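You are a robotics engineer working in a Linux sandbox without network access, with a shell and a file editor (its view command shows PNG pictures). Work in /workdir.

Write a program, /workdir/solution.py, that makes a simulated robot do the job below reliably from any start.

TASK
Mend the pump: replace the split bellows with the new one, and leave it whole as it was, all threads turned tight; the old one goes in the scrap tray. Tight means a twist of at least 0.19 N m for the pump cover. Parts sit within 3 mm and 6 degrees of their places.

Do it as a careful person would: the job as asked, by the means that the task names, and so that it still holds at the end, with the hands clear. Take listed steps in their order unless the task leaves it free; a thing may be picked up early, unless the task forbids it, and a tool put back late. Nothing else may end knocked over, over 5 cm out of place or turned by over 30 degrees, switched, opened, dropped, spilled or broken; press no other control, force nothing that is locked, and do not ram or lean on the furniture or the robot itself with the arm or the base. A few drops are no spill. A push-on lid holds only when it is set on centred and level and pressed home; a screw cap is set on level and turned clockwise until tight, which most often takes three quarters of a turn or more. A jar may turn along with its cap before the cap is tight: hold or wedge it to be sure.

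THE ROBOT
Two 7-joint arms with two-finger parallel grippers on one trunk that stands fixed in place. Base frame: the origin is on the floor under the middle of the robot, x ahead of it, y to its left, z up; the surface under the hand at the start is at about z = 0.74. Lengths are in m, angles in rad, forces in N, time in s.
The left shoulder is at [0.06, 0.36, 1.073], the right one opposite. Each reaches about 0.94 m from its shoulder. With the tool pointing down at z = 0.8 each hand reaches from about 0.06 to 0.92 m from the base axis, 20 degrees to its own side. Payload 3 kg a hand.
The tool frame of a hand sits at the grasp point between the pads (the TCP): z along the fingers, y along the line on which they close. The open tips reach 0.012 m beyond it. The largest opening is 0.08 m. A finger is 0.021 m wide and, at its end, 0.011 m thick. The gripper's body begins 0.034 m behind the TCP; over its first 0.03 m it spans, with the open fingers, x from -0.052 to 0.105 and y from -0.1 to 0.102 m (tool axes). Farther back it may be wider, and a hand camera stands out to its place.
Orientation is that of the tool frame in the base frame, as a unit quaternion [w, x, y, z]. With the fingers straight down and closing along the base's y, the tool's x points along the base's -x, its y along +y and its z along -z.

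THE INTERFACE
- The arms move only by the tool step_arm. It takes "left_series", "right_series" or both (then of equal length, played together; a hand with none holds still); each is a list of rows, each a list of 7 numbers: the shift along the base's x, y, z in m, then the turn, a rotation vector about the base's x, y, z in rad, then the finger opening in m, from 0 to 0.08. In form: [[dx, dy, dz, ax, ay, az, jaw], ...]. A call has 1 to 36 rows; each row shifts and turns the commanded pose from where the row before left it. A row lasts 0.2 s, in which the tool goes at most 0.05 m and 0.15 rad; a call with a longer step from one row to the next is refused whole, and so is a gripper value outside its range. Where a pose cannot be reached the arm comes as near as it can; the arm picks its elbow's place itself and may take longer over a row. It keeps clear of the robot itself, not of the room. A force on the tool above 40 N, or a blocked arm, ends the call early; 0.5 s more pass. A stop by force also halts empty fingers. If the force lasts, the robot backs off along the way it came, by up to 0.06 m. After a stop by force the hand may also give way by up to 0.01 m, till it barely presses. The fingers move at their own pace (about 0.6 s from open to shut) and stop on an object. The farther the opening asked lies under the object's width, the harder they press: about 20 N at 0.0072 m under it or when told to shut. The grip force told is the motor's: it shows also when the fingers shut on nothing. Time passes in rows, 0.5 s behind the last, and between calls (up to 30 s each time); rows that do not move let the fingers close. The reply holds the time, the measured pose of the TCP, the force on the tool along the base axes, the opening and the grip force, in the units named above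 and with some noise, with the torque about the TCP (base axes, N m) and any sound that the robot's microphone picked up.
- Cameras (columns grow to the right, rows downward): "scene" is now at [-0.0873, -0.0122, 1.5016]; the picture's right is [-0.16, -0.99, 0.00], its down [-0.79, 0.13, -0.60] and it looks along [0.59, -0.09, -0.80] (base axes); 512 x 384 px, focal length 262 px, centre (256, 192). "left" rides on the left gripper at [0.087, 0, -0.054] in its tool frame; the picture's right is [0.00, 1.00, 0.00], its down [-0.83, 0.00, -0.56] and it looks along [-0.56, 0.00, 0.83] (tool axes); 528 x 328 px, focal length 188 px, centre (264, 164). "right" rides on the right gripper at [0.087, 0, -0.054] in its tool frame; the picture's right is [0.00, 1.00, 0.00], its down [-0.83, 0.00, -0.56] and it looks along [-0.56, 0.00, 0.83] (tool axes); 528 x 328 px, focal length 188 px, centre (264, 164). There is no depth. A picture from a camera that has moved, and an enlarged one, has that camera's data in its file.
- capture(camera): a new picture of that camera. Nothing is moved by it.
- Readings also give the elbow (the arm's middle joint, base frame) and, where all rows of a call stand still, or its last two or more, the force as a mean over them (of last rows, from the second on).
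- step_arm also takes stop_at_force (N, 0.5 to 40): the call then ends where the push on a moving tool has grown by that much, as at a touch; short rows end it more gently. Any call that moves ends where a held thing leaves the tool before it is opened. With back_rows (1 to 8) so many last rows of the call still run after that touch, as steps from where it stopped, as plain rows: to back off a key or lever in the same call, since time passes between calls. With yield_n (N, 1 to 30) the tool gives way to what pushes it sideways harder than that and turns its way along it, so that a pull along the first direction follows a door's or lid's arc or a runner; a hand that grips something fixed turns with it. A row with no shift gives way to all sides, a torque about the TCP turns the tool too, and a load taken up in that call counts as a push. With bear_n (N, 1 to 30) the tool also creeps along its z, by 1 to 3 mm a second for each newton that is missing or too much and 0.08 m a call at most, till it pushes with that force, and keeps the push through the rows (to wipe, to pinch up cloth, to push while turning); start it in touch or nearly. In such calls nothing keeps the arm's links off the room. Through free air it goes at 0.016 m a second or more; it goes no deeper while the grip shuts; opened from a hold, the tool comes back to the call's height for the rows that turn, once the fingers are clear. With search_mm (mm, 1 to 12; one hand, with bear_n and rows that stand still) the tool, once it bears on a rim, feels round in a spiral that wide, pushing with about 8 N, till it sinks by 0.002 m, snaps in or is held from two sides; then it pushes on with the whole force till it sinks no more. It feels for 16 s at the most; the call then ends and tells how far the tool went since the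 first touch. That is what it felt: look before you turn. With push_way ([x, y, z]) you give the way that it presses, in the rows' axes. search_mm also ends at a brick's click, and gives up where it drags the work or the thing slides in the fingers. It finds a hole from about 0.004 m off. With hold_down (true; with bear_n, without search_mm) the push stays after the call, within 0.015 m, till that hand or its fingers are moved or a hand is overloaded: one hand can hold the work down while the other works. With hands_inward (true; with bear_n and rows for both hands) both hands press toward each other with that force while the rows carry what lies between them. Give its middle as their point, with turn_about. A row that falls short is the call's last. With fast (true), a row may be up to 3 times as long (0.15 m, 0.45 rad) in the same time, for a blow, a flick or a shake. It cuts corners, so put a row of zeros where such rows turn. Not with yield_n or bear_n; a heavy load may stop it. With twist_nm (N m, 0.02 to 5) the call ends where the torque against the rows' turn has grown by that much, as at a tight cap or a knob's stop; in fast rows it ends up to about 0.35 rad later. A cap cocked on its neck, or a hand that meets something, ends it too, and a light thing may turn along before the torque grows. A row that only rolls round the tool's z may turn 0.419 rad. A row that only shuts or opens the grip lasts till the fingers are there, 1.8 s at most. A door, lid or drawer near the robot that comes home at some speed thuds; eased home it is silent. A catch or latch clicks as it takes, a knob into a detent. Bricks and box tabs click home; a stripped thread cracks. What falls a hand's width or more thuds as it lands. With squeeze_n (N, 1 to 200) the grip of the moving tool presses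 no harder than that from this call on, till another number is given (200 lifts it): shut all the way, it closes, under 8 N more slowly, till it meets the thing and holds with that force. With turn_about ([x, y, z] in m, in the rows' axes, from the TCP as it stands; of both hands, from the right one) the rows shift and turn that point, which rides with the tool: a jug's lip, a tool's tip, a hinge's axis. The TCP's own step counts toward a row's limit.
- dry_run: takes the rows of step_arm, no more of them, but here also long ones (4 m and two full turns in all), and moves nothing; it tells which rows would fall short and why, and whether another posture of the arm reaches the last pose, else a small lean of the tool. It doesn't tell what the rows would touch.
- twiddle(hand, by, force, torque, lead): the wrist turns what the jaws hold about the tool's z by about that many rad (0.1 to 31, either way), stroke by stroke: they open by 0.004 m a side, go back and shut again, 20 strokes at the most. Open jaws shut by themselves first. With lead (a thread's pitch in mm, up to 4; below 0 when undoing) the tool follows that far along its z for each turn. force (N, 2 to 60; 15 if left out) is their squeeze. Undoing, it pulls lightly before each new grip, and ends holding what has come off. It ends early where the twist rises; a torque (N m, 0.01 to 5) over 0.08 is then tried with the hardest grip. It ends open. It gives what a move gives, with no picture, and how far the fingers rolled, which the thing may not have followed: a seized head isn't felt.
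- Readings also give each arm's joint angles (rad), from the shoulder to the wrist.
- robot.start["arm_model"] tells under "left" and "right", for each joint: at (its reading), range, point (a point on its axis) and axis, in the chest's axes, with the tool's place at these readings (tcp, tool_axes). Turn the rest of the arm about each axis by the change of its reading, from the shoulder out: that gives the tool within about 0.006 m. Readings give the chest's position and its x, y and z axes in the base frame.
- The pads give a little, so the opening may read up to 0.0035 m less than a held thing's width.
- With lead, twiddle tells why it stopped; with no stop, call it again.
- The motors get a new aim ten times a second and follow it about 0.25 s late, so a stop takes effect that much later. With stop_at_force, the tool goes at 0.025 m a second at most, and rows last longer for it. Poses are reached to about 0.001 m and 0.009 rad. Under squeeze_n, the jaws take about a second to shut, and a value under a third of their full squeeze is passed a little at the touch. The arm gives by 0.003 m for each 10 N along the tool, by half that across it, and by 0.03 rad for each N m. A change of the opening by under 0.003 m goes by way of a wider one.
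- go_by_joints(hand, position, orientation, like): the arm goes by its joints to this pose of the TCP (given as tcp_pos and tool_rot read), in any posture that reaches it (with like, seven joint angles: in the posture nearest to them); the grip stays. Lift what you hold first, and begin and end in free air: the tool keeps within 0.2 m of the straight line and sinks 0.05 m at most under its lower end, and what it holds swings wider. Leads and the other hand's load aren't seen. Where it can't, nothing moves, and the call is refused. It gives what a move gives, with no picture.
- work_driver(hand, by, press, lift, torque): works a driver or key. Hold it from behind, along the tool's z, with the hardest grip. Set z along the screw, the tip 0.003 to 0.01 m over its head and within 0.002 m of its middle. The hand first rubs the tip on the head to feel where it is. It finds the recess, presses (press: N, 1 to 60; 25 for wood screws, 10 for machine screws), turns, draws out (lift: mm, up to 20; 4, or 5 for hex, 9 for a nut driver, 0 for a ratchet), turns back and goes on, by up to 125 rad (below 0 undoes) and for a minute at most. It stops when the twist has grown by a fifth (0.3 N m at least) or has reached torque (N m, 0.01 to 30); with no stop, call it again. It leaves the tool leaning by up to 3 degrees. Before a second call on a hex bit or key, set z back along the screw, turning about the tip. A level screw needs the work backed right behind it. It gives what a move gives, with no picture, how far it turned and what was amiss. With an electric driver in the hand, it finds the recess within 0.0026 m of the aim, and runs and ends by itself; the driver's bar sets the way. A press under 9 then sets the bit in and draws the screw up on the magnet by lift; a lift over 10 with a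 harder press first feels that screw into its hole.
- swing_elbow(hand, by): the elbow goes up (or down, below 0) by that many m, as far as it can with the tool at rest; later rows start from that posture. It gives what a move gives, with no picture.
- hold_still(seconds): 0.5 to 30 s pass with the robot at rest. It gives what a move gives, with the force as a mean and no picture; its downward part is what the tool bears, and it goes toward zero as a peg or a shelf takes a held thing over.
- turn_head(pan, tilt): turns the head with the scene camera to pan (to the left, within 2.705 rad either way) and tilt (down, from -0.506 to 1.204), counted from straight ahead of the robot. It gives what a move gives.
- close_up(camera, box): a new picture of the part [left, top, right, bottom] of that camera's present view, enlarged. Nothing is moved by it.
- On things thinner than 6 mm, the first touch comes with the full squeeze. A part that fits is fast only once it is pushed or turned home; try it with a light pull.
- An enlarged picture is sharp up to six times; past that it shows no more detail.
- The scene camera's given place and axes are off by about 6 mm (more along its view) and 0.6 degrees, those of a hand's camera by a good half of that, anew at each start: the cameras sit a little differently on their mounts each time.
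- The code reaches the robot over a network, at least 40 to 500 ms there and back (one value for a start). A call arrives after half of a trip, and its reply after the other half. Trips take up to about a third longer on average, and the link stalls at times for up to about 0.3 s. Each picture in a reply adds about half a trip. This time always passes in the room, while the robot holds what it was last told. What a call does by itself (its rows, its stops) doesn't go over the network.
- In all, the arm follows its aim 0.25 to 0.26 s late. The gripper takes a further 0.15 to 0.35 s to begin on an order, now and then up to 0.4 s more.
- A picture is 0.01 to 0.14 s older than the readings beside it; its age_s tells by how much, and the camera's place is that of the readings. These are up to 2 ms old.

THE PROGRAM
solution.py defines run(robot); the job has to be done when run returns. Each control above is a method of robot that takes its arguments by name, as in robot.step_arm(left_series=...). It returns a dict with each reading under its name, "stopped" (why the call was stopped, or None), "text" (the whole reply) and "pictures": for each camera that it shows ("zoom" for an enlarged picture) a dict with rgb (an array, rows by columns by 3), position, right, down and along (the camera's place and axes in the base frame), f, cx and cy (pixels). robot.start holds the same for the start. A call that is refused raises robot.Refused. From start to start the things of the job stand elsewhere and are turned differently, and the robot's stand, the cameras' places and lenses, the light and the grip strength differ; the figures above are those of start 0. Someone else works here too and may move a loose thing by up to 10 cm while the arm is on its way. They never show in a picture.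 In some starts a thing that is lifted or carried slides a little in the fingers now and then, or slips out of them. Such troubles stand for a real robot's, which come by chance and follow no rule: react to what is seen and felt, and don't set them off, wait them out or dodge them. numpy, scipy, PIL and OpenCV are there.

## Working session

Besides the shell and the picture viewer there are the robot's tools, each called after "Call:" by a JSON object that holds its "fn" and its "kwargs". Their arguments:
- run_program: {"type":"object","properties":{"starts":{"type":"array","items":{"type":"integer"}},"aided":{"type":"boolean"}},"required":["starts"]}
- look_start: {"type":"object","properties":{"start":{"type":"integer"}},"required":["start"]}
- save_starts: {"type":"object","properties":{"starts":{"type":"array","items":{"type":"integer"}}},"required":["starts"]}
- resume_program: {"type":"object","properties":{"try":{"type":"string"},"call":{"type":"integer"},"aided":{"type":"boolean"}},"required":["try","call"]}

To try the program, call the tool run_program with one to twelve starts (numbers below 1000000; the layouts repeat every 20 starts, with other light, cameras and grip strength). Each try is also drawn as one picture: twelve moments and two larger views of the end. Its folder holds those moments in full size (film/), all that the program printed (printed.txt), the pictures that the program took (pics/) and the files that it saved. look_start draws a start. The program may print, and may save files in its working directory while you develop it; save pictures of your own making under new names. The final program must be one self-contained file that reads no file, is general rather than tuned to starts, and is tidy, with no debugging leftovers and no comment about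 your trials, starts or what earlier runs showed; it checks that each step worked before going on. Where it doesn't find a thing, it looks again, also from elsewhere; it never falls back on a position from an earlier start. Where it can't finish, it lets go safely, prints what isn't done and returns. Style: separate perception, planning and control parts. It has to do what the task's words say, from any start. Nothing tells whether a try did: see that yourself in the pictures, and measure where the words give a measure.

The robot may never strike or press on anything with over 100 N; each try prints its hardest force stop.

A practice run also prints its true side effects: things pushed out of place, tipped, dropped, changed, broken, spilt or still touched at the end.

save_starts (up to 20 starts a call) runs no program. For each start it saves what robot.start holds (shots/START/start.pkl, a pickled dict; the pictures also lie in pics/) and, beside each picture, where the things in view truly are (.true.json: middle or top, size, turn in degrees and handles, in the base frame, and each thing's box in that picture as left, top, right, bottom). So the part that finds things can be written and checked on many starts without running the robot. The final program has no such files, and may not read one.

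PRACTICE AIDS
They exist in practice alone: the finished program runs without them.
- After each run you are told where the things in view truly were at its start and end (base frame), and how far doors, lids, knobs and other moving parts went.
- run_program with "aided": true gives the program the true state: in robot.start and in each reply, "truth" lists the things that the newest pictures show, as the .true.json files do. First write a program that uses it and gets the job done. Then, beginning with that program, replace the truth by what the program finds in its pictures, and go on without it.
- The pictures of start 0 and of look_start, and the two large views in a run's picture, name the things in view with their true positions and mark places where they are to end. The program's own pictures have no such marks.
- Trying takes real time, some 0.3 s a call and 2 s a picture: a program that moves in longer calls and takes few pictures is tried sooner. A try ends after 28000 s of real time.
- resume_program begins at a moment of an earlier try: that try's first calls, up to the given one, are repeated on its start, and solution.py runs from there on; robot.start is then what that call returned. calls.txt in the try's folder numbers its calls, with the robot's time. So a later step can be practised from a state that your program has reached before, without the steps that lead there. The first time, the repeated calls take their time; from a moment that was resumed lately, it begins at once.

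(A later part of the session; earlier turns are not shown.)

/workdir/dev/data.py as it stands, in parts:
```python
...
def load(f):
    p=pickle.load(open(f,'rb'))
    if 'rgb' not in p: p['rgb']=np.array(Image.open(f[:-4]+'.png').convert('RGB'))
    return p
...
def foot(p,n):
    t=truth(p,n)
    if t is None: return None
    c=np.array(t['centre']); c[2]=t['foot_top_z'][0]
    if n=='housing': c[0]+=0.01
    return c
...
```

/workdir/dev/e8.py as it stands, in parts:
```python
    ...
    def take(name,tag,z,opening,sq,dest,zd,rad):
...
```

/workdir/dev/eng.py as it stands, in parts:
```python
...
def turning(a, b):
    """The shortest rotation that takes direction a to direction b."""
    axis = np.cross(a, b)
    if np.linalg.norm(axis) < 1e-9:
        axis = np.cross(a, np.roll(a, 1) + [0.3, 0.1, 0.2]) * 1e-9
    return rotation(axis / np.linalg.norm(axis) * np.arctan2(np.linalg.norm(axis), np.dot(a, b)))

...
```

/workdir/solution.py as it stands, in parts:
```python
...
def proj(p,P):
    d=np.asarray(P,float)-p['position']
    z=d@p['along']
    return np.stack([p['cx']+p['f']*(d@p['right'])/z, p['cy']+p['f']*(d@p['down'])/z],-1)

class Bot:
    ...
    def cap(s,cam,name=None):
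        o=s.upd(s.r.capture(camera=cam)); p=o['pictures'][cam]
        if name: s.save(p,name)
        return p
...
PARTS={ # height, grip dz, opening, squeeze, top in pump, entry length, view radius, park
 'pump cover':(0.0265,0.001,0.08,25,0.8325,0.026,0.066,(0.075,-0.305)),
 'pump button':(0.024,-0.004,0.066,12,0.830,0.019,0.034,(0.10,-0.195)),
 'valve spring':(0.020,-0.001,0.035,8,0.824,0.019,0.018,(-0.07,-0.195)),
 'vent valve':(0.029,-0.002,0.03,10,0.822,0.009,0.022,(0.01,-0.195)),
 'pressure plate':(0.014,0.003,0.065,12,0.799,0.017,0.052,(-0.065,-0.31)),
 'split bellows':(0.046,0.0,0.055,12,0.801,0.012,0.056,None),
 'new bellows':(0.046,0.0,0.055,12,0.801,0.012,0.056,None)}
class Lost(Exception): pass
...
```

```bash
cd /workdir; cat > src/a_geometry.py <<'EOF'
"""Mends the pump: takes it apart, scraps the split bellows, builds it up on the new one and screws the cover tight.

The file has five parts: geometry and the things' models, perception, planning, control, and the job itself.
Lengths are in m and angles in rad, in the base frame, unless something else is said.
"""
from collections import namedtuple

import cv2
import numpy as np
from scipy.optimize import least_squares
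from scipy.spatial.transform import Rotation


class Trouble(Exception):
    """A step did not go as planned."""


# ======================================================================================================================
# Geometry and models
# ======================================================================================================================

MM = 0.001
X, Y, UP = np.eye(3)
DOWN = np.diag([-1.0, 1.0, -1.0])  # the tool frame with the fingers straight down, closing along y


def unit(vector):
    return vector / (np.linalg.norm(vector, axis=-1, keepdims=True) + 1e-12)


def rotation(vector):
    return Rotation.from_rotvec(vector).as_matrix()


def rotation_vector(matrix):
    return Rotation.from_matrix(matrix).as_rotvec()


def angle_between(a, b):
    return np.arctan2(np.linalg.norm(np.cross(a, b)), a @ b)


def turning(a, b):
    """The shortest rotation that takes direction a to direction b."""
    axis = np.cross(a, b)
    if np.linalg.norm(axis) < 1e-9:
        axis = np.cross(a, X if abs(a[0]) < 0.9 else Y)
    return rotation(unit(axis) * angle_between(a, b))


def flat_distance(a, b):
    return np.linalg.norm((np.asarray(a) - b)[..., :2], axis=-1)


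def at_height(point, z):
    return np.array([point[0], point[1], z])


def grid(*values):
    """All combinations of the given values, as rows."""
    return np.stack(np.meshgrid(*values, indexing='ij'), -1).reshape(-1, len(values))


def span(half, step):
    """Even steps from -half to half, none longer than step."""
    return np.linspace(-half, half, 2 * int(np.ceil(half / step - 1e-9)) + 1)


class Round:
    """A solid of revolution about z: its profile and its visible rings, as (radius, height) in mm."""
    CELL = 0.25 * MM
    gleam, spins = 0.0, [0.0]

    def __init__(self, profile, rings):
        self.profile, self.rings = np.array(profile) * MM, np.array(rings) * MM
        self.radius, self.height = self.profile.max(axis=0)
        cells = np.zeros((int(self.height / self.CELL) + 9, int(self.radius / self.CELL) + 9), np.uint8)
        cv2.fillPoly(cells, [np.round(self.profile / self.CELL + [0, 4]).astype(np.int32)], 1)
        self.solid = cv2.erode(cells, np.ones((3, 3), np.uint8)) > 0

    def contains(self, points):
        row = np.round(points[..., 2] / self.CELL).astype(int) + 4
        column = np.round(np.hypot(points[..., 0], points[..., 1]) / self.CELL).astype(int)
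        return self.solid[np.clip(row, 0, len(self.solid) - 1), np.minimum(column, self.solid.shape[1] - 1)]

    def edges(self, eye, spacing):
        """Points and tangents along the rings, and along the sides as the eye sees them."""
        points, tangents = [], []
        for r, z in self.rings:
            angle = np.linspace(0, 2 * np.pi, max(20, int(2 * np.pi * r / spacing)), endpoint=False)
            outward = np.column_stack([np.cos(angle), np.sin(angle), 0 * angle])
            points.append(r * outward + z * UP)
            tangents.append(np.cross(UP, outward))
        bearing, distance = np.arctan2(eye[1], eye[0]), np.hypot(eye[0], eye[1])
        for (r0, z0), (r1, z1) in zip(self.profile, self.profile[1:]):
            if z1 - z0 < 5 * MM or r0 != r1 or not 0 < r0 < distance:
                continue
            heights = np.linspace(z0 + MM, z1 - MM, max(2, int(0.6 * (z1 - z0) / spacing)))[:, None]
            for angle in bearing + np.arccos(r0 / distance) * np.array([-1, 1]):
                points.append(r0 * (np.cos(angle) * X + np.sin(angle) * Y) + heights * UP)
                tangents.append(np.tile(UP, (len(heights), 1)))
        return np.vstack(points), np.vstack(tangents)


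class Coil:
    """A right-handed coil of bright wire about z, in mm. From afar it shows by the gleam along its wire."""
    spins = np.arange(6) * np.pi / 3

    def __init__(self, radius, wire, turns, heights, afar):
        self.core, self.wire, self.turns, self.heights = radius * MM, wire * MM, turns, np.array(heights) * MM
        self.radius, self.height = self.core + self.wire, self.heights[-1] + self.wire
        self.gleam = 0.3 * self.wire if afar else 0.0

    def line(self, turns):
        angle = 2 * np.pi * turns
        return np.stack([self.core * np.cos(angle), self.core * np.sin(angle),
                         np.interp(turns, self.turns, self.heights)], -1)

    def contains(self, points):
        turns = np.arctan2(points[..., 1:2], points[..., 0:1]) / (2 * np.pi) % 1 + np.arange(self.turns[-1])
        up = np.abs(points[..., 2:] - np.interp(turns, self.turns, self.heights)).min(axis=-1)
        return np.hypot(np.hypot(points[..., 0], points[..., 1]) - self.core, up) < 0.9 * self.wire

    def edges(self, eye, spacing):
        turns = np.arange(0, self.turns[-1] - 0.01, min(spacing / (2 * np.pi * self.core), 0.08))
        points = self.line(turns)
        tangents, sight = unit(self.line(turns + 0.01) - points), unit(eye - points)
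        if self.gleam:
            return points + unit(sight + UP) * self.wire, tangents
        aside = unit(np.cross(tangents, sight)) * self.wire
        return np.vstack([points + aside, points - aside]), np.vstack([tangents, tangents])


class Oblong:
    """A rectangle with a border and round corners, in mm: a tray with its wall and floor, or a flat mat."""
    gleam = 0.0

    def __init__(self, length, width, border, corner, spins, height=0, floor=0):
        self.outer = np.array([length, width]) * MM / 2
        self.inner, self.corner, self.spins = self.outer - border * MM, corner * MM, spins
        self.radius, self.height, self.floor = np.linalg.norm(self.outer), height * MM, floor * MM

    def contains(self, points):
        flat, z = np.abs(points[..., :2]), points[..., 2]
        hollow = np.all(flat < self.inner + 0.3 * MM, axis=-1) & (z > self.floor)
        return np.all(flat < self.outer - 0.3 * MM, axis=-1) & (z > 0) & (z < self.height) & ~hollow

    def edges(self, eye, spacing):
        points, tangents = [], []
        for half, heights in ((self.outer, {0, self.height}), (self.inner, {self.floor, self.height})):
            for z in heights:
                for along, size, across in ((X, half[0], Y * half[1]), (Y, half[1], X * half[0])):
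                    steps = span(size - self.corner, 2 * spacing)[:, None] * along + z * UP
                    points += [steps + across, steps - across]
                    tangents.append(np.tile(along, (2 * len(steps), 1)))
        return np.vstack(points), np.vstack(tangents)


class Fingers:
    """The room that the two fingers fill, in the tool frame."""
    radius, height = 0.1, 0.0

    def __init__(self, opening):
        self.opening = opening

    def contains(self, points):
        x, y, z = np.abs(points[..., 0]), np.abs(points[..., 1]) - self.opening / 2, points[..., 2]
        return (x < 11 * MM) & (y > 0) & (y < 14 * MM - 0.3 * z) & (z < 12.5 * MM)


class Body:
    """A shape at a place: the middle of its foot, and its axes."""

    def __init__(self, shape, foot, frame=np.eye(3)):
        self.shape, self.foot, self.frame = shape, np.array(foot, float), frame
        self.axis = frame[:, 2]
        self.middle, self.top = self.at(shape.height / 2), self.at(shape.height)
        self.tilt = angle_between(self.axis, UP)
        rim = shape.radius * np.sin(self.tilt)
        self.lowest, self.highest = min(self.foot[2], self.top[2]) - rim, max(self.foot[2], self.top[2]) + rim

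    def at(self, height):
        return self.foot + self.axis * height

    def moved(self, shift, turn=(0, 0, 0)):
        """Shifted, and turned about its middle."""
        spin = rotation(turn)
        return Body(self.shape, self.middle + shift + spin @ (self.foot - self.middle), spin @ self.frame)

    def spun(self):
        """The turns about its own axis that look different."""
        return [self.moved(0, self.axis * angle) for angle in self.shape.spins]

    def carried(self, position, frame):
        """In the base frame, if it is given in a frame with this position and these axes."""
        return Body(self.shape, position + frame @ self.foot, frame @ self.frame)

    def relative(self, position, frame):
        return self.carried(-frame.T @ position, frame.T)

    def contains(self, points):
        local = (points - self.foot) @ self.frame
        inside = np.einsum('...i,...i', local, local) < self.shape.radius ** 2 + self.shape.height ** 2
        inside[inside] = self.shape.contains(local[inside])
        return inside


EOF
cat > src/b_parts.py <<'EOF'
class Part:
    """A part of the pump and how it is handled; lengths are given in mm.

    width: where the fingers take it. hold: the height of the TCP over its foot. opening: of the fingers before and
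    after. squeeze: in N. seat: the height of its foot over the housing's, in place. entry: how far over its seat it
    meets the part that guides it. near: its shape as the hand sees it from close by.
    """

    def __init__(self, name, shape, width, hold, opening, squeeze, seat, entry, near=None):
        self.name, self.shape, self.near, self.squeeze = name, shape, near or shape, squeeze
        self.width, self.hold, self.opening, self.seat, self.entry = np.array([width, hold, opening, seat, entry]) * MM


CLOSED_PUMP = Round([(0, 0), (60, 0), (60, 61.2), (28.5, 63.5), (28.5, 77.5), (22, 77.5), (22, 78.5), (20, 80.5),
                     (0, 80.5)], [(59.7, 57.7), (59.9, 61.2), (22, 78.5), (20, 80.5)])
HOUSING = Round([(0, 0), (60, 0), (60, 58), (57, 58), (57, 5), (0, 5)], [(60, 58), (56.9, 58)])
BELLOWS = Round([(0, 0), (42, 0), (44, 2), (36, 6.5), (44, 11), (36, 15), (44, 19.5), (36, 24), (44, 28), (42, 30),
                 (16, 30), (16, 44.7), (14.7, 46), (9.4, 46), (8, 44.7), (8, 34), (0, 34)],
                [(44, 2), (44, 11), (44, 19.5), (44, 28), (42, 30), (16, 30), (16, 44.7), (9.4, 46), (8, 44.7)])
FAR_COIL, NEAR_COIL = (Coil(5.9, 1.02, [0, 1, 5, 6], [1, 2.5, 17.5, 19], afar) for afar in (True, False))
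TRAY = Oblong(140, 130, 3, 12, np.arange(18) * np.pi / 18, height=30, floor=4)
MAT = Oblong(315, 280, 7, 7, span(0.4, 0.1))

OLD_BELLOWS = Part('split bellows', BELLOWS, width=31, hold=45, opening=55, squeeze=15, seat=5, entry=12)
NEW_BELLOWS = Part('new bellows', BELLOWS, width=31, hold=45, opening=55, squeeze=15, seat=5, entry=12)
PLATE = Part('pressure plate', Round([(16.7, 0), (44, 0), (46, 3), (23, 3), (23, 14), (16.7, 14)],
                                     [(46, 3), (23, 3), (23, 14), (16.7, 14)]),
             width=45.5, hold=17, opening=65, squeeze=15, seat=35, entry=17)
VALVE = Part('vent valve', Round([(0, 0), (6, 0), (7.5, 1.5), (7.5, 8), (12, 8), (12, 11), (4, 11), (4, 28), (3, 29),
                                  (0, 29)], [(12, 8), (12, 11), (4, 11), (4, 28), (3, 29)]),
             width=7, hold=26, opening=32, squeeze=12, seat=43, entry=9)
SPRING = Part('valve spring', FAR_COIL, near=NEAR_COIL,
              width=13.5, hold=16, opening=35, squeeze=10, seat=54, entry=19)
BUTTON = Part('pump button', Round([(0, 18), (8, 18), (8, 0), (26, 0), (26, 2.5), (22, 2.5), (22, 22.5), (20, 24.5),
                                    (0, 24.5)], [(26, 0), (26, 2.5), (22, 2.5), (22, 22.5), (20, 24.5)]),
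              width=43.5, hold=18, opening=66, squeeze=15, seat=56, entry=19)
COVER = Part('pump cover', Round([(23, 9), (53, 8), (53, 0), (55.5, 0), (55.5, 7), (60, 7), (60, 10), (28.5, 13),
                                  (28.5, 25.5), (27.5, 26.5), (23, 26.5)],
                                 [(59.7, 6.6), (59.9, 10.1), (23.1, 26.5), (28.5, 25.5)]),
             width=57, hold=28, opening=80, squeeze=25, seat=56, entry=26)

INSIDE = (PLATE, VALVE, SPRING, BUTTON)  # between bellows and cover, from the bottom up
GUIDES = {PLATE: NEW_BELLOWS, VALVE: NEW_BELLOWS, SPRING: VALVE, BUTTON: SPRING}  # the others centre on the housing
PITCH, THREAD = 4 * MM, 5 * MM  # the cover's lead for each turn, and its way from loose to tight
STAND = 10 * MM  # the plate on which the pump stands between pegs
BENCH_HEIGHT = 0.74  # roughly; it is measured on the pump


EOF
cat > src/c_vision.py <<'EOF'
# ======================================================================================================================
# Perception: the things' outlines are laid over the pictures and moved until they lie on the pictures' edges
# ======================================================================================================================

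Fit = namedtuple('Fit', 'body support')
SEEN = 0.5  # the least share of an outline that has to lie on edges for the thing to count as seen
SIGHT = np.concatenate([np.arange(0.5, 6, 0.5), np.arange(6, 160, 1.5)])[:, None] * MM
CAMERA_PLACE = np.array([0.0866, 0.0, -0.0538])  # of a hand's camera in the tool frame
MOUNT_DOUBT = np.array([0.004] * 3 + [0.007] * 3)


class View:
    """One picture with its camera. The mount is the camera's error: a shift and a turn in its own axes."""

    def __init__(self, picture, offset, mount):
        self.rgb, self.f = picture['rgb'], picture['f']
        self.centre = np.array([picture['cx'], picture['cy']]) - 0.5
        self.size = np.array(self.rgb.shape[1::-1])
        axes = np.column_stack([picture['right'], picture['down'], picture['along']])
        self.told_place, self.told_axes = picture['position'] - offset, Rotation.from_matrix(axes).as_matrix()
        self.fields = {}
        self.remount(mount)

    def remount(self, mount):
        self.mount = mount
        self.eye, self.axes = self.told_place + self.told_axes @ mount[:3], self.told_axes @ rotation(mount[3:])

    def project(self, points):
        local = (points - self.eye) @ self.axes
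        return self.centre + self.f * local[..., :2] / np.maximum(local[..., 2:], MM)

    def pixel_size(self, point):
        return max((point - self.eye) @ self.axes[:, 2], 0.02) / self.f

    def shows(self, points, others=()):
        """Which points are in the picture and not behind one of the bodies."""
        pixels = self.project(points)
        seen = np.all((pixels >= 3) & (pixels <= self.size - 4), axis=-1)
        sight = points[:, None] + unit(self.eye - points)[:, None] * SIGHT
        for body in others:
            aside = np.linalg.norm(np.cross(body.foot - self.eye, unit(points - self.eye)), axis=-1)
            near = seen & (aside < np.hypot(body.shape.radius, body.shape.height))
            seen[near] = ~body.contains(sight[near]).any(axis=1)
        return seen

    def edges_at(self, pixels, body, blur):
        """At rows of pixels: the edge's direction with its angle doubled, its energy, and that with the grain added."""
        ridges = body.shape.gleam > 0
        blur = round(max(blur, body.shape.gleam / self.pixel_size(body.middle)) * 4) / 4
        if (ridges, blur) not in self.fields:
            image = cv2.GaussianBlur(np.sqrt(self.rgb.astype(np.float32) + 6), (0, 0), blur)
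            cosine, sine, energy = (ridge_tensor if ridges else edge_tensor)(image, np.hypot(blur, 0.8))
            grain = 0.1 if ridges else np.clip(4 * np.percentile(energy[::4, ::4], 30), 0.01, 0.1)
            self.fields[ridges, blur] = np.dstack([cosine, sine, energy, energy + grain]).astype(np.float32)
        return cv2.remap(self.fields[ridges, blur], pixels.astype(np.float32), None, cv2.INTER_LINEAR)


def edge_tensor(image, width):
    gx, gy = (cv2.Scharr(image, cv2.CV_32F, *way, scale=width / 13) for way in ((1, 0), (0, 1)))
    return (gx * gx - gy * gy).mean(2), (2 * gx * gy).mean(2), (gx * gx + gy * gy).mean(2)


def ridge_tensor(image, width):
    xx, xy, yy = (cv2.Sobel(image.mean(2), cv2.CV_32F, *way, scale=-width ** 2 / 2) for way in ((2, 0), (1, 1), (0, 2)))
    spread = np.hypot(xx - yy, 2 * xy) + 1e-6
    energy = np.maximum((xx + yy + spread) / 2, 0) ** 2
    return energy * (xx - yy) / spread, energy * 2 * xy / spread, energy


def outline(view, body, others, spacing=4):
    """Points on the body's edges that nothing hides, and their normals in the picture; none if too little shows."""
    step = max(spacing * view.pixel_size(body.middle), 0.5 * MM)
    points, tangents = body.shape.edges((view.eye - body.foot) @ body.frame, step)
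    points, tangents = body.foot + points @ body.frame.T, tangents @ body.frame.T
    seen = view.shows(points, (body, *others))
    if seen.sum() < max(12, 0.15 * len(seen)):
        seen[:] = False
    along = unit(view.project(points + 0.1 * MM * tangents) - view.project(points))
    return points[seen], along[seen][:, ::-1] * [1, -1]


def energy_across(edges, normals):
    """The edges' energy across the normals less their energy along them."""
    nx, ny = normals[..., 0], normals[..., 1]
    return edges[..., 0] * (nx * nx - ny * ny) + edges[..., 1] * 2 * nx * ny


def nearest_edges(view, body, points, normals, reach):
    """For each point: how many pixels along its normal the nearest clear edge lies, and the trust in that edge."""
    steps = np.arange(-reach - 1, reach + 1.01, 0.5)
    edges = view.edges_at(view.project(points)[:, None] + steps[:, None] * normals[:, None], body, 1)
    across = energy_across(edges, normals[:, None])
    strength = np.sqrt(np.maximum(edges[..., 2] + across, 0) / 2)
    before, here, after = strength[:, :-2], strength[:, 1:-1], strength[:, 2:]
    trust = np.maximum(across / (edges[..., 3] + 1e-6), 0)[:, 1:-1] ** 2 * ((here >= before) & (here > after))
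    best = np.argmax(trust * np.sqrt(here) * np.exp(-2 * (steps[1:-1] / reach) ** 2), axis=1)
    before, here, after, trust = (values[np.arange(len(best)), best] for values in (before, here, after, trust))
    peak = np.clip((after - before) / np.maximum(2 * here - before - after, 1e-9), -1, 1)
    return steps[best + 1] + 0.25 * peak, trust


def rated(view, body, others):
    """The body with its support: the share of its visible outline that lies on edges of the picture."""
    points, normals = outline(view, body, others)
    if not len(points):
        return Fit(body, 0.0)
    offset, trust = nearest_edges(view, body, points, normals, 2)
    return Fit(body, float(np.mean(trust * np.exp(-(offset / 1.8) ** 2))))


def refine(views, body, others, shifts, turns=(), reaches=(5, 4, 3, 2, 2), mount_too=False):
    """Moves the body along the shifts and about the turns until its edges lie on those of the pictures."""
    moves = np.array([[*way * 5 * MM, 0, 0, 0] for way in shifts] + [[0, 0, 0, *way * 0.1] for way in turns])
    remounts = np.diag(MOUNT_DOUBT)[:6 * mount_too]
    small = 0.01
    for reach in reaches:
        mount, slopes, matches = views[0].mount, [], []
        for view in views:
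            points, normals = outline(view, body, others)
            if not len(points):
                continue
            changed = [view.project(points + move[:3] + np.cross(move[3:], points - body.middle))
                       for move in moves * small]
            for change in remounts * small:
                view.remount(mount + change)
                changed.append(view.project(points))
                view.remount(mount)
            slopes.append(((np.array(changed) - view.project(points)) * normals).sum(axis=2).T / small)
            matches.append(nearest_edges(view, body, points, normals, reach))
        if not slopes:
            break
        slope, (offset, trust) = np.vstack(slopes), np.hstack(matches)
        prior = np.concatenate([np.zeros(len(moves)), -(mount / MOUNT_DOUBT)[:len(remounts)]])
        step = np.zeros(len(prior))
        for _ in range(6):
            weighted = 0.1 * slope.T * trust / (1 + ((offset - slope @ step) / (0.3 * reach)) ** 2)
            step = np.linalg.solve(weighted @ slope + np.eye(len(step)), weighted @ offset + prior)
        body = body.moved(*np.split(step[:len(moves)] @ moves, 2))
        for view in views:
            view.remount(mount + step[len(moves):] @ remounts)
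    return body


def scan(view, poses, half, others, ways=(X, Y), count=4, coarseness=2.0):
    """The likeliest few places of a body that lies within half a width of one of the poses, along two ways."""
    found = []
    for body in poses:
        points, normals = outline(view, body, others, 3 * coarseness)
        if not len(points):
            continue
        steps = span(half, coarseness * view.pixel_size(body.middle))
        shifts, scores = grid(steps, steps) @ np.array(ways), []
        for batch in np.array_split(shifts, len(shifts) // 1000 + 1):
            edges = view.edges_at(view.project(points + batch[:, None]), body, 0.75 * coarseness)
            scores.append((energy_across(edges, normals) / (edges[..., 3] + 1e-6)).mean(axis=1))
        scores = np.concatenate(scores).astype(np.float32)
        peaks = np.flatnonzero(scores >= cv2.dilate(scores.reshape(len(steps), -1), np.ones((5, 5))).ravel())
        found += [(scores[i], body, shifts[i]) for i in peaks[np.argsort(-scores[peaks])[:count]]]
    return [body.moved(shift) for _, body, shift in sorted(found, key=lambda entry: -entry[0])[:count]]


def best_fit(view, guesses, others, shifts=(X, Y), turns=(UP,)):
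    fits = [rated(view, refine([view], body, others, shifts, turns), others) for body in guesses]
    return max(fits, key=lambda fit: fit.support, default=Fit(None, 0.0))


def tiled(poses, half, tile):
    """Copies of the poses, spread so that scans of one tile each cover an area of this half width."""
    steps = span(half - tile, 2 * tile)
    return [body.moved(shift) for shift in grid(steps, steps, [0]) for body in poses]


def measure(view, poses, half, others):
    """The body near one of the poses: at that pose's height and tilt, unless it clearly fits better free."""
    fineness = 1.5 if isinstance(poses[0].shape, Coil) else 3.0
    resting = best_fit(view, scan(view, poses, half, others, count=5, coarseness=fineness), others)
    if resting.body is None:
        return resting
    free = rated(view, refine([view], resting.body, others, (X, Y, UP), (X, Y, UP), (8, 6, 4, 3, 2, 2)), others)
    return free if free.support > resting.support + 0.06 else resting


def measure_held(view, expected, fingers):
    """The body between the fingers, which may have slid along the pads or swung in them."""
    x, y, z = fingers.frame.T
    guesses = [expected] + scan(view, [expected], 2 * MM, [fingers], (x, z), 2, 1.5)
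    fit = best_fit(view, guesses, [fingers], (x, y, z), ())
    if fit.support < SEEN:
        guesses = scan(view, [expected], 15 * MM, [fingers], (x, z), 8, 2)
        guesses += scan(view, [expected.moved(0, y * a) for a in span(0.6, 0.15)], 15 * MM, [fingers], (x, z), 6, 3)
        fit = max(fit, best_fit(view, guesses, [fingers], (x, y, z), (y,)), key=lambda fit: fit.support)
    if fit.body is None:
        return fit
    swung = best_fit(view, [fit.body], [fingers], (x, y, z), (y,))
    return swung if swung.support > fit.support + 0.04 else fit


def looks_empty(view, body, others):
    """Whether the bench shows no strong edges where the body is to stand, as far as the others leave it in view."""
    cell, radius = 1.5 * view.pixel_size(body.foot), body.shape.radius + 10 * MM
    steps = span(radius, cell)
    points = body.foot + grid(steps, steps, [0])
    seen = view.shows(points, others).reshape(len(steps), -1).astype(np.uint8)
    seen = (cv2.erode(seen, np.ones((9, 9))) > 0) & (flat_distance(points, body.foot) < radius).reshape(seen.shape)
    energy = view.edges_at(view.project(points).reshape(*seen.shape, 2), Body(HOUSING, body.foot), 1.5)[..., 2]
    return np.sum(seen & (energy > 0.8)) * cell ** 2 < 15 * MM ** 2


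def calibrate(views, body, others):
    """Fits the mount of one camera and the place of a body to pictures of it from several sides."""
    marks = []
    for view in views:
        guesses = scan(view, [body], 14 * MM, others, count=1, coarseness=2.5)
        marks.append(view.project((guesses or [body])[0].top))

    def misfit(unknowns):
        for view in views:
            view.remount(unknowns[:6])
        errors = [(view.project(body.top + unknowns[6:]) - mark) / 3 for view, mark in zip(views, marks)]
        return np.concatenate([*errors, unknowns[:6] / MOUNT_DOUBT, unknowns[6:] / 0.01])

    unknowns = least_squares(misfit, np.zeros(9), x_scale=0.003, loss='soft_l1').x
    misfit(unknowns)
    body = refine(views, body.moved(unknowns[6:]), others, (X, Y, UP), (), (10, 8, 6, 4, 3, 2, 2), mount_too=True)
    return Fit(body, min(rated(view, body, others).support for view in views))


class Camera:
    """A camera, with what is known of its errors: an offset in the base frame, and its mount."""

    def __init__(self, robot, name):
        self.robot, self.name = robot, name
        self.offset, self.mount = np.zeros(3), np.zeros(6)
        self.whole = View(robot.start['pictures'][name], self.offset, self.mount)

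    def capture(self):
        self.whole = View(self.robot.capture(camera=self.name)['pictures'][self.name], self.offset, self.mount)
        return self.whole

    def close_up(self, point, radius):
        """An enlarged picture of what lies within the radius of the point."""
        whole = self.whole
        half = np.minimum(max(radius / whole.pixel_size(point), 20), whole.size / 2)
        middle = np.clip(whole.project(point), half, whole.size - half)
        box = [int(round(edge)) for edge in (*(middle - half), *(middle + half))]
        return View(self.robot.close_up(camera=self.name, box=box)['pictures']['zoom'], self.offset, self.mount)


class HandCamera(Camera):
    def __init__(self, robot, arm):
        super().__init__(robot, arm.side)
        self.arm, self.calibrated = arm, False
        self.axes_on_tool = arm.frame.T @ self.whole.told_axes

    def place(self):
        return self.arm.position + self.arm.frame @ CAMERA_PLACE

    def close_up(self, point, radius):
        self.whole.told_place, self.whole.told_axes = self.place(), self.arm.frame @ self.axes_on_tool
        self.whole.remount(self.mount)
        return super().close_up(point, radius)

    def learn(self, views, places, body, others):
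        """Learns its errors from pictures of the body, taken with the camera at these places by the arm's readings."""
        offset = np.mean([view.told_place - place for view, place in zip(views, places)], axis=0)
        for view in views:
            view.told_place = view.told_place - offset
            view.remount(self.mount)
        fit = calibrate(views, body, others)
        if fit.support >= SEEN:
            self.offset, self.mount, self.calibrated = self.offset + offset, views[0].mount, True
        return fit


EOF
cat > src/d_planning.py <<'EOF'
# ======================================================================================================================
# Planning
# ======================================================================================================================

REACH = 0.77  # from the shoulder, with the fingers down
YAWS = (0.0, 0.5, -0.5, 1.0, -1.0, 1.57, -1.57, 2.1, -2.1, 2.6, -2.6, 3.0, -3.0)
ROOM = 6 * MM  # wanted between the hand and other things


class Bench:
    """What is known of the things on the bench."""

    def __init__(self, pump, mat, tray, new_bellows):
        self.housing, self.mat, self.tray = Body(HOUSING, pump.foot), mat, tray
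        self.height = pump.foot[2] - STAND
        self.parts = {part: self.seat(part) for part in (OLD_BELLOWS, *INSIDE)}
        self.parts[COVER] = self.seat(COVER).moved(-THREAD * UP)
        self.parts[NEW_BELLOWS] = new_bellows
        self.taken = []  # places that turned out not to be free

    def seat(self, part):
        return Body(part.shape, self.housing.at(part.seat))

    def bodies(self, but=None):
        return [self.housing, self.tray] + [body for part, body in self.parts.items() if part is not but]

    def in_pump(self, point):
        return flat_distance(point, self.housing.foot) < HOUSING.radius

    def in_tray(self, body):
        local = body.relative(self.tray.foot, self.tray.frame)
        return np.all(np.abs(local.middle[:2]) < TRAY.inner - 0.03) and local.lowest < TRAY.floor + 4 * MM

    def is_seated(self, part):
        body, seat = self.parts[part], self.seat(part)
        play = 1.2 * MM if part is NEW_BELLOWS else 2.6 * MM
        return (flat_distance(body.middle, seat.middle) < play and abs(body.middle[2] - seat.middle[2]) < 2 * MM
                and body.tilt < 0.06)

    def travel_height(self):
        """For the TCP of an empty hand."""
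        return max(self.height + 0.125, max(body.highest for body in self.bodies()) + 0.03)

    def carry_height(self, part):
        """For the lowest point of a carried part."""
        return max(body.highest for body in self.bodies(but=part)) + 14 * MM

    def clearance(self, points, but):
        """The least distance from the points to the bench and to the things on it, each taken as a cylinder."""
        gaps = [points[:, 2] - self.height + ROOM - 1.5 * MM]
        pump = flat_distance(points, self.housing.foot)
        gaps.append(np.maximum(np.abs(pump - 0.0585) - 2 * MM, points[:, 2] - self.housing.highest))
        gaps.append(np.maximum(np.abs(pump - 0.085) - 0.025, points[:, 2] - self.height - 0.047))  # pegs and spout
        local = np.abs((points - self.tray.foot) @ self.tray.frame)[:, :2]
        gaps.append(np.maximum(np.abs((local - TRAY.outer).max(axis=1)) - 3 * MM, points[:, 2] - self.tray.highest))
        inside = self.in_pump(but[1].middle)
        for part, body in self.parts.items():
            if part is not but[0] and not (inside and self.in_pump(body.middle)):
                radius = body.shape.radius + body.shape.height / 2 * np.sin(body.tilt)
                gaps.append(np.maximum(flat_distance(points, body.middle) - radius, points[:, 2] - body.highest))
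        return np.min(gaps)

    def free_places(self, part, arms):
        """Places on the bench for the part that all these arms reach, best first: on the mat, far from other things."""
        steps = span(0.4, 0.01)
        points = at_height(self.housing.foot, self.height) + grid(steps, steps, [0])
        local = np.abs((points - self.mat.foot) @ self.mat.frame)[:, :2]
        radius = max(part.shape.radius, 0.03)
        inset = MAT.inner - local - radius - 0.015
        things = [body for body in self.bodies(but=part) + self.taken if not self.in_pump(body.middle)]
        gap = np.min([flat_distance(points, body.middle) - body.shape.radius for body in things], axis=0) - radius
        from_pump = flat_distance(points, self.housing.foot)
        usable = (inset[:, 0] > 0) & (gap > 0.012) & (from_pump > radius + 0.13)
        for arm in arms:
            usable &= flat_distance(points, arm.shoulder) < REACH - 0.02
        wish = self.mat.foot + self.mat.frame @ [*PARKING[part], 0]
        cost = (flat_distance(points, wish) + (inset[:, 1] < 0) + 3 * np.maximum(0.03 - gap, 0)
                + 3 * np.maximum(0.18 - from_pump, 0))
        return points[usable][np.argsort(cost[usable])]


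# Where each part is best laid, from the middle of the mat: the flat ones on the side away from the pump.
PARKING = {COVER: (0.07, -0.055), PLATE: (-0.07, -0.07), BUTTON: (0.085, 0.055), VALVE: (0.0, 0.035),
           SPRING: (-0.075, 0.035), OLD_BELLOWS: (0.0, 0.08), NEW_BELLOWS: (0.0, 0.08)}


def hand_points(opening):
    """Points on the fingers and on the near face of the gripper and its camera, in the tool frame."""
    sides = np.outer([-1, 1], opening / 2 + np.array([0, 0.012])).ravel()
    return np.vstack([grid([-0.009, 0, 0.009], sides, [0.012, 0.0, -0.017]),
                      grid(span(0.052, 0.013), span(0.102, 0.017), [-0.034]),
                      grid([0.07, 0.09, 0.105], span(0.03, 0.015), [-0.034])])


def hand_poses(bench, part, body, grips, yaw_range):
    """Tool poses for the part at the body's place, best first; each grip is a pose of the part in the tool frame."""
    options = []
    for rank, grip in enumerate(grips):
        base = turning(DOWN @ grip.axis, body.axis) @ DOWN
        for yaw in YAWS:
            frame = rotation(body.axis * yaw) @ base
            position = body.foot - frame @ grip.foot
            heading = np.arctan2(-frame[0, 1], frame[1, 1])
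            if yaw_range[0] < heading < yaw_range[1] and frame[2, 2] < -0.5:
                room = bench.clearance(position + hand_points(part.opening) @ frame.T, (part, body))
                options.append((100 * max(ROOM - room, 0) + 0.3 * rank + 0.1 * abs(heading), position, frame))
    return [option[1:] for option in sorted(options, key=lambda option: option[0])]


def grips_for(part):
    """Ways to hold the part: along its axis, or leaning about the line on which the fingers close."""
    grips = []
    for lean in (0.0, 0.35, -0.35):
        frame = rotation(Y * lean) @ DOWN
        grips.append(Body(part.shape, -frame[:, 2] * (part.hold + 0.007 * abs(lean)), frame))
    return grips


EOF
cat > src/e_control.py <<'EOF'
# ======================================================================================================================
# Control
# ======================================================================================================================

class Arm:
    """One arm with its gripper: its readings, and the pose that it was last told to take."""

    def __init__(self, robot, side):
        self.robot, self.side = robot, side
        model = robot.start['arm_model'][side]
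        self.shoulder, self.wrist_range = np.add(robot.start['chest position'], model['point'][0]), model['range'][6]
        self.rest = np.array([0.42, 0.49 * np.sign(self.shoulder[1]), 1.05])
        self.read(robot.start)
        self.aim, self.aim_frame, self.jaw = self.position, self.frame, 0.08

    def read(self, reply):
        self.position = np.array(reply[f'{self.side}_tcp_pos'])
        self.frame = Rotation.from_quat(np.roll(reply[f'{self.side}_tool_rot'], -1)).as_matrix()
        self.opening, self.wrist = reply[f'{self.side}_opening'], reply[f'{self.side}_joint angles'][6]

    def fingers(self):
        return Body(Fingers(self.opening), self.position, self.frame)

    def reaches(self, *points):
        return all(flat_distance(point, self.shoulder) < REACH for point in points)

    def yaw_range(self):
        """The turns about the vertical, counted from DOWN, that the wrist allows hereabouts."""
        straight = self.wrist + np.arctan2(-self.frame[0, 1], self.frame[1, 1])
        return max(straight - self.wrist_range[1] + 0.2, -3.05), min(straight - self.wrist_range[0] - 0.2, 3.05)

    def rows(self, shift, turn, step, turn_step):
        count = max(1, int(np.ceil(max(np.linalg.norm(shift) / step, np.linalg.norm(turn) / turn_step))))
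        return [[float(value) for value in (*shift / count, *turn / count, self.jaw)]] * count

    def play(self, shift=0 * UP, turn=0 * UP, step=0.04, turn_step=0.13, **options):
        """Shifts and turns the tool in even rows; returns why it was stopped, if it was."""
        rows = self.rows(shift, turn, step, turn_step)
        for first in range(0, len(rows), 36):
            reply = self.robot.step_arm(**{f'{self.side}_series': rows[first:first + 36]}, **options)
            self.read(reply)
            if reply['stopped']:
                break
        if reply['stopped'] and "on the row's line" in reply['text']:
            self.aim = self.aim + unit(shift) * ((self.position - self.aim) @ unit(shift))
        elif reply['stopped'] or 'out of reach' in reply['text']:
            self.aim, self.aim_frame = self.position, self.frame
        else:
            self.aim, self.aim_frame = self.aim + shift, rotation(turn) @ self.aim_frame
        return reply['stopped']

    def move(self, position, frame=None, step=0.04):
        """A move through free air."""
        turn = 0 * UP if frame is None else rotation_vector(frame @ self.aim_frame.T)
        if np.linalg.norm(position - self.aim) < 0.2 * MM and np.linalg.norm(turn) < 0.002:
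            return
        stopped = self.play(position - self.aim, turn, step)
        if stopped:
            raise Trouble(f'the {self.side} arm was stopped: {stopped}')
        if np.linalg.norm(position - self.position) > 0.012:
            raise Trouble(f'the {self.side} arm does not reach {np.round(position, 3)}')

    def can_take(self, position, frame):
        rows = self.rows(position - self.aim, rotation_vector(frame @ self.aim_frame.T), 0.1, 0.5)
        return 'fall short' not in self.robot.dry_run(**{f'{self.side}_series': rows})['text']

    def settle(self, position, tolerance=0.5 * MM):
        """Takes out what the last move has left between the measured position and this one."""
        for _ in range(5):
            error = position - self.position
            if np.abs(error * [1, 1, 0.5]).max() < tolerance:
                break
            self.move(self.aim + 0.7 * error)

    def rise(self, z, step=0.04):
        if self.aim[2] < z:
            self.move(at_height(self.aim, z), step=step)

    def travel(self, position, frame, height):
        """Goes to a pose by way of this height at least."""
        if flat_distance(position, self.aim) > 0.02:
            self.rise(min(height, position[2]) if position[2] >= height else height)
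            self.move(at_height(position, max(position[2], height)), frame)
        self.move(position, frame)

    def feel(self, shift, force, step):
        """Shifts the tool until it touches something; returns whether it did."""
        stopped = self.play(shift, step=step, stop_at_force=force)
        if stopped and 'left the' in stopped:
            raise Trouble(stopped)
        return bool(stopped)

    def roll(self, angle):
        stopped = self.play(turn=UP * angle, turn_step=0.4) if abs(angle) > 0.01 else None
        if stopped:
            raise Trouble(f'the {self.side} wrist was stopped: {stopped}')

    def close(self, force):
        self.jaw = 0.0
        self.play(squeeze_n=force)

    def open(self, width):
        self.jaw = width
        self.play()


EOF
cat > src/f_job.py <<'EOF'
# ======================================================================================================================
# The job
# ======================================================================================================================

STROKE = 3.0  # of the wrist on the cover
TIGHT = 0.3  # N m; the cover needs 0.19
ATTEMPTS = 8

Load = namedtuple('Load', 'part grip')  # a part in the hand, and its pose in the tool frame


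class Mender:
    def __init__(self, robot):
        self.robot = robot
        self.right, self.left = Arm(robot, 'right'), Arm(robot, 'left')
        self.cameras = {arm: HandCamera(robot, arm) for arm in (self.right, self.left)}
        self.scene = Camera(robot, 'scene')
        self.arm, self.load, self.bench = self.right, None, None

    def steps(self):
        steps = [('find the pump, the mat, the tray and the new bellows', self.survey),
                 ('unscrew the cover', self.unscrew)]
        steps += [(f'take the {part.name} off', lambda part=part: self.take_off(part))
                  for part in (COVER, *INSIDE[::-1])]
        steps += [('put the split bellows in the scrap tray', self.scrap)]
        steps += [(f'put the {part.name} in', lambda part=part: self.put_in(part)) for part in (NEW_BELLOWS, *INSIDE)]
        return steps + [('screw the cover on tight', self.close_pump),
                        ('make sure that the split bellows lies in the tray', self.scrap)]

    # ---- Getting to know the bench

    def survey(self):
        for arm in (self.left, self.right):
            arm.move(arm.rest, DOWN)
        pump = self.spot_pump()
        mat, tray, bellows = (self.spot(shape, pump) for shape in (MAT, TRAY, BELLOWS))
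        self.arm.travel(pump.top + 0.13 * UP, DOWN, pump.top[2] + 0.13)
        near = measure(self.cameras[self.arm].close_up(pump.top, 0.11), [pump], 0.04, [])
        if near.body is None:
            raise Trouble('the hand camera does not see the pump')
        exact = self.calibrate_on(Body(CLOSED_PUMP, at_height(near.body.foot, pump.foot[2])), [])
        self.scene.offset = (pump.foot - exact.foot) * [1, 1, 0]
        self.bench = Bench(exact, *(body.moved(exact.foot - pump.foot) for body in (mat, tray, bellows)))

    def spot_pump(self):
        for pan in (-0.1, -0.6, 0.4, -0.1):
            self.robot.turn_head(pan=pan, tilt=0.9)
            poses = tiled([Body(CLOSED_PUMP, [0.6, 0, BENCH_HEIGHT + STAND])], 0.6, 0.1)
            for guess in scan(self.scene.capture(), poses, 0.1, [], count=5, coarseness=1):
                fit = measure(self.scene.close_up(guess.top, 0.2), [guess], 0.02, [])
                if fit.support >= SEEN:
                    return Body(CLOSED_PUMP, at_height(guess.foot, guess.foot[2]))
        raise Trouble('the pump is not to be seen')

    def spot(self, shape, pump):
        """Finds a thing on the bench near the pump with the scene camera."""
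        poses = tiled(Body(shape, at_height(pump.foot, BENCH_HEIGHT)).spun(), 0.45, 0.15)
        for aside in (0.0, 0.2, -0.2):
            view = self.scene.close_up(pump.foot + aside * Y, 0.36 if aside == 0 else 0.3)
            fit = best_fit(view, scan(view, poses, 0.15, [pump], count=3, coarseness=2.2), [pump])
            if fit.body and best_fit(view, [fit.body], [pump], (X, Y, UP)).support >= SEEN:
                return fit.body
        raise Trouble('something is not to be seen')

    def calibrate_on(self, body, others):
        """Looks at the body from five poses to learn the errors of the hand's camera; returns its true place."""
        arm, camera = self.arm, self.cameras[self.arm]
        for _ in range(3):
            arm.jaw = 0.08
            arm.travel(body.top + 0.13 * UP, DOWN, body.top[2] + 0.08)
            yaw, lean = self.first_yaw(), rotation(-0.5 * np.sign(arm.shoulder[1]) * X)
            poses = [(0.13, DOWN), (0.08, lean @ DOWN)]
            poses += [(height, rotation(UP * (yaw + turn)) @ DOWN) for height, turn in ((0.04, 0), (0.07, 1.5), (0.06, 3))]
            views, places = [], []
            for height, frame in poses:
                arm.move(body.top - frame[:, 2] * height, frame)
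                views.append(camera.close_up(body.top - 0.01 * UP, 0.075))
                places.append(camera.place())
            arm.roll(-yaw - 3)
            fit = camera.learn(views, places, body, others)
            if camera.calibrated:
                return fit.body
        raise Trouble(f'the {arm.side} camera could not be calibrated')

    def first_yaw(self):
        """Where a stroke of the wrist can begin."""
        lowest, highest = self.arm.yaw_range()
        return float(np.clip(0.0, lowest, highest - STROKE))

    # ---- Looking

    def use(self, arm):
        """Changes hands."""
        if arm is not self.arm:
            self.arm.travel(self.arm.rest, DOWN, self.bench.travel_height() + 0.05)
            self.arm = arm
        if not self.cameras[arm].calibrated and arm.reaches(self.bench.housing.foot):
            self.calibrate_on(self.bench.housing, list(self.bench.parts.values()))

    def hover(self, body):
        """Brings the empty hand over the body, or as near as it reaches."""
        bench, arm = self.bench, self.arm
        beyond = max(flat_distance(body.middle, arm.shoulder) - REACH, 0)
        position = body.middle + unit((arm.shoulder - body.middle) * [1, 1, 0]) * beyond
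        arm.travel(at_height(position, max(body.highest + 0.06, bench.travel_height())), DOWN, bench.travel_height())

    def in_view(self, but=None):
        """The things that may hide a part from the hand's camera."""
        bodies = self.bench.bodies(but) + [self.arm.fingers()]
        return bodies + [self.load.grip.carried(self.arm.position, self.arm.frame)] if self.load else bodies

    def close_up(self, body):
        return self.cameras[self.arm].close_up(body.middle, max(body.shape.radius + 0.012, 0.038))

    def find(self, part):
        """Looks for the part where it is thought to be, then all around; returns it as it is now."""
        bench, believed = self.bench, self.bench.parts[part]
        self.hover(believed)
        view = self.close_up(believed)
        fit = measure(view, believed.spun(), 0.012, self.in_view(part))
        if fit.support < SEEN:
            fit = self.search(part)
        elif bench.in_pump(fit.body.middle):
            self.follow_guides(view, part, fit.body)
        bench.parts[part] = fit.body
        return fit.body

    def follow_guides(self, view, part, body):
        """Notes how the parts under this one have shifted."""
        self.bench.parts[part] = body
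        if part is PLATE and self.bench.in_pump(self.bench.parts[NEW_BELLOWS].middle):
            fit = measure(view, [self.bench.parts[NEW_BELLOWS]], 4 * MM, self.in_view(NEW_BELLOWS))
            if fit.support >= SEEN:
                self.bench.parts[NEW_BELLOWS] = fit.body

    def search(self, part):
        bench, believed = self.bench, self.bench.parts[part]
        tile = float(np.clip(4 * part.shape.radius, 0.045, 0.12))
        shifts = sorted(grid(span(0.24, 2 * tile), span(0.24, 2 * tile), [0]), key=np.linalg.norm)
        for shift in shifts:
            standing = Body(part.shape, at_height(believed.middle + shift, bench.height))
            if flat_distance(standing.foot, self.arm.position) > 0.14:
                self.hover(standing)
            view = self.cameras[self.arm].close_up(standing.middle, 1.2 * tile + part.shape.radius)
            poses = tiled(standing.spun()[::2], tile, tile / 2)
            for guess in scan(view, poses, tile / 2, self.in_view(part), count=3, coarseness=1.5):
                if rated(view, refine([view], guess, self.in_view(part), (X, Y)), self.in_view(part)).support > 0.35:
                    self.hover(guess)
                    fit = measure(self.close_up(guess), guess.spun(), 0.012, self.in_view(part))
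                    if fit.support >= SEEN:
                        return fit
        raise Trouble(f'the {part.name} is not to be found')

    def find_tray(self):
        bench = self.bench
        for camera, half in ((self.cameras[self.arm], 0.02), (self.scene, 0.15), (self.cameras[self.arm], 0.15)):
            view = camera.close_up(bench.tray.middle, half + 0.1)
            others = [body for body in self.in_view() if body is not bench.tray]
            poses = [bench.tray] if half < 0.05 else tiled(bench.tray.spun(), half, 0.05)
            fit = best_fit(view, scan(view, poses, min(half, 0.05), others, coarseness=3), others)
            if fit.support >= SEEN:
                bench.tray = fit.body
                return
        raise Trouble('the scrap tray is not to be found')

    def check_load(self):
        """Measures how the part lies in the fingers now; returns whether it could be made out."""
        arm, (part, grip) = self.arm, self.load
        if arm.opening < part.width / 2:
            raise Trouble(f'the {part.name} is no longer in the hand')
        expected = grip.carried(arm.position, arm.frame)
        view = self.cameras[arm].close_up(expected.middle, max(part.shape.radius + 0.01, 0.024))
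        fit = measure_held(view, expected, arm.fingers())
        if fit.support >= SEEN - 0.05:
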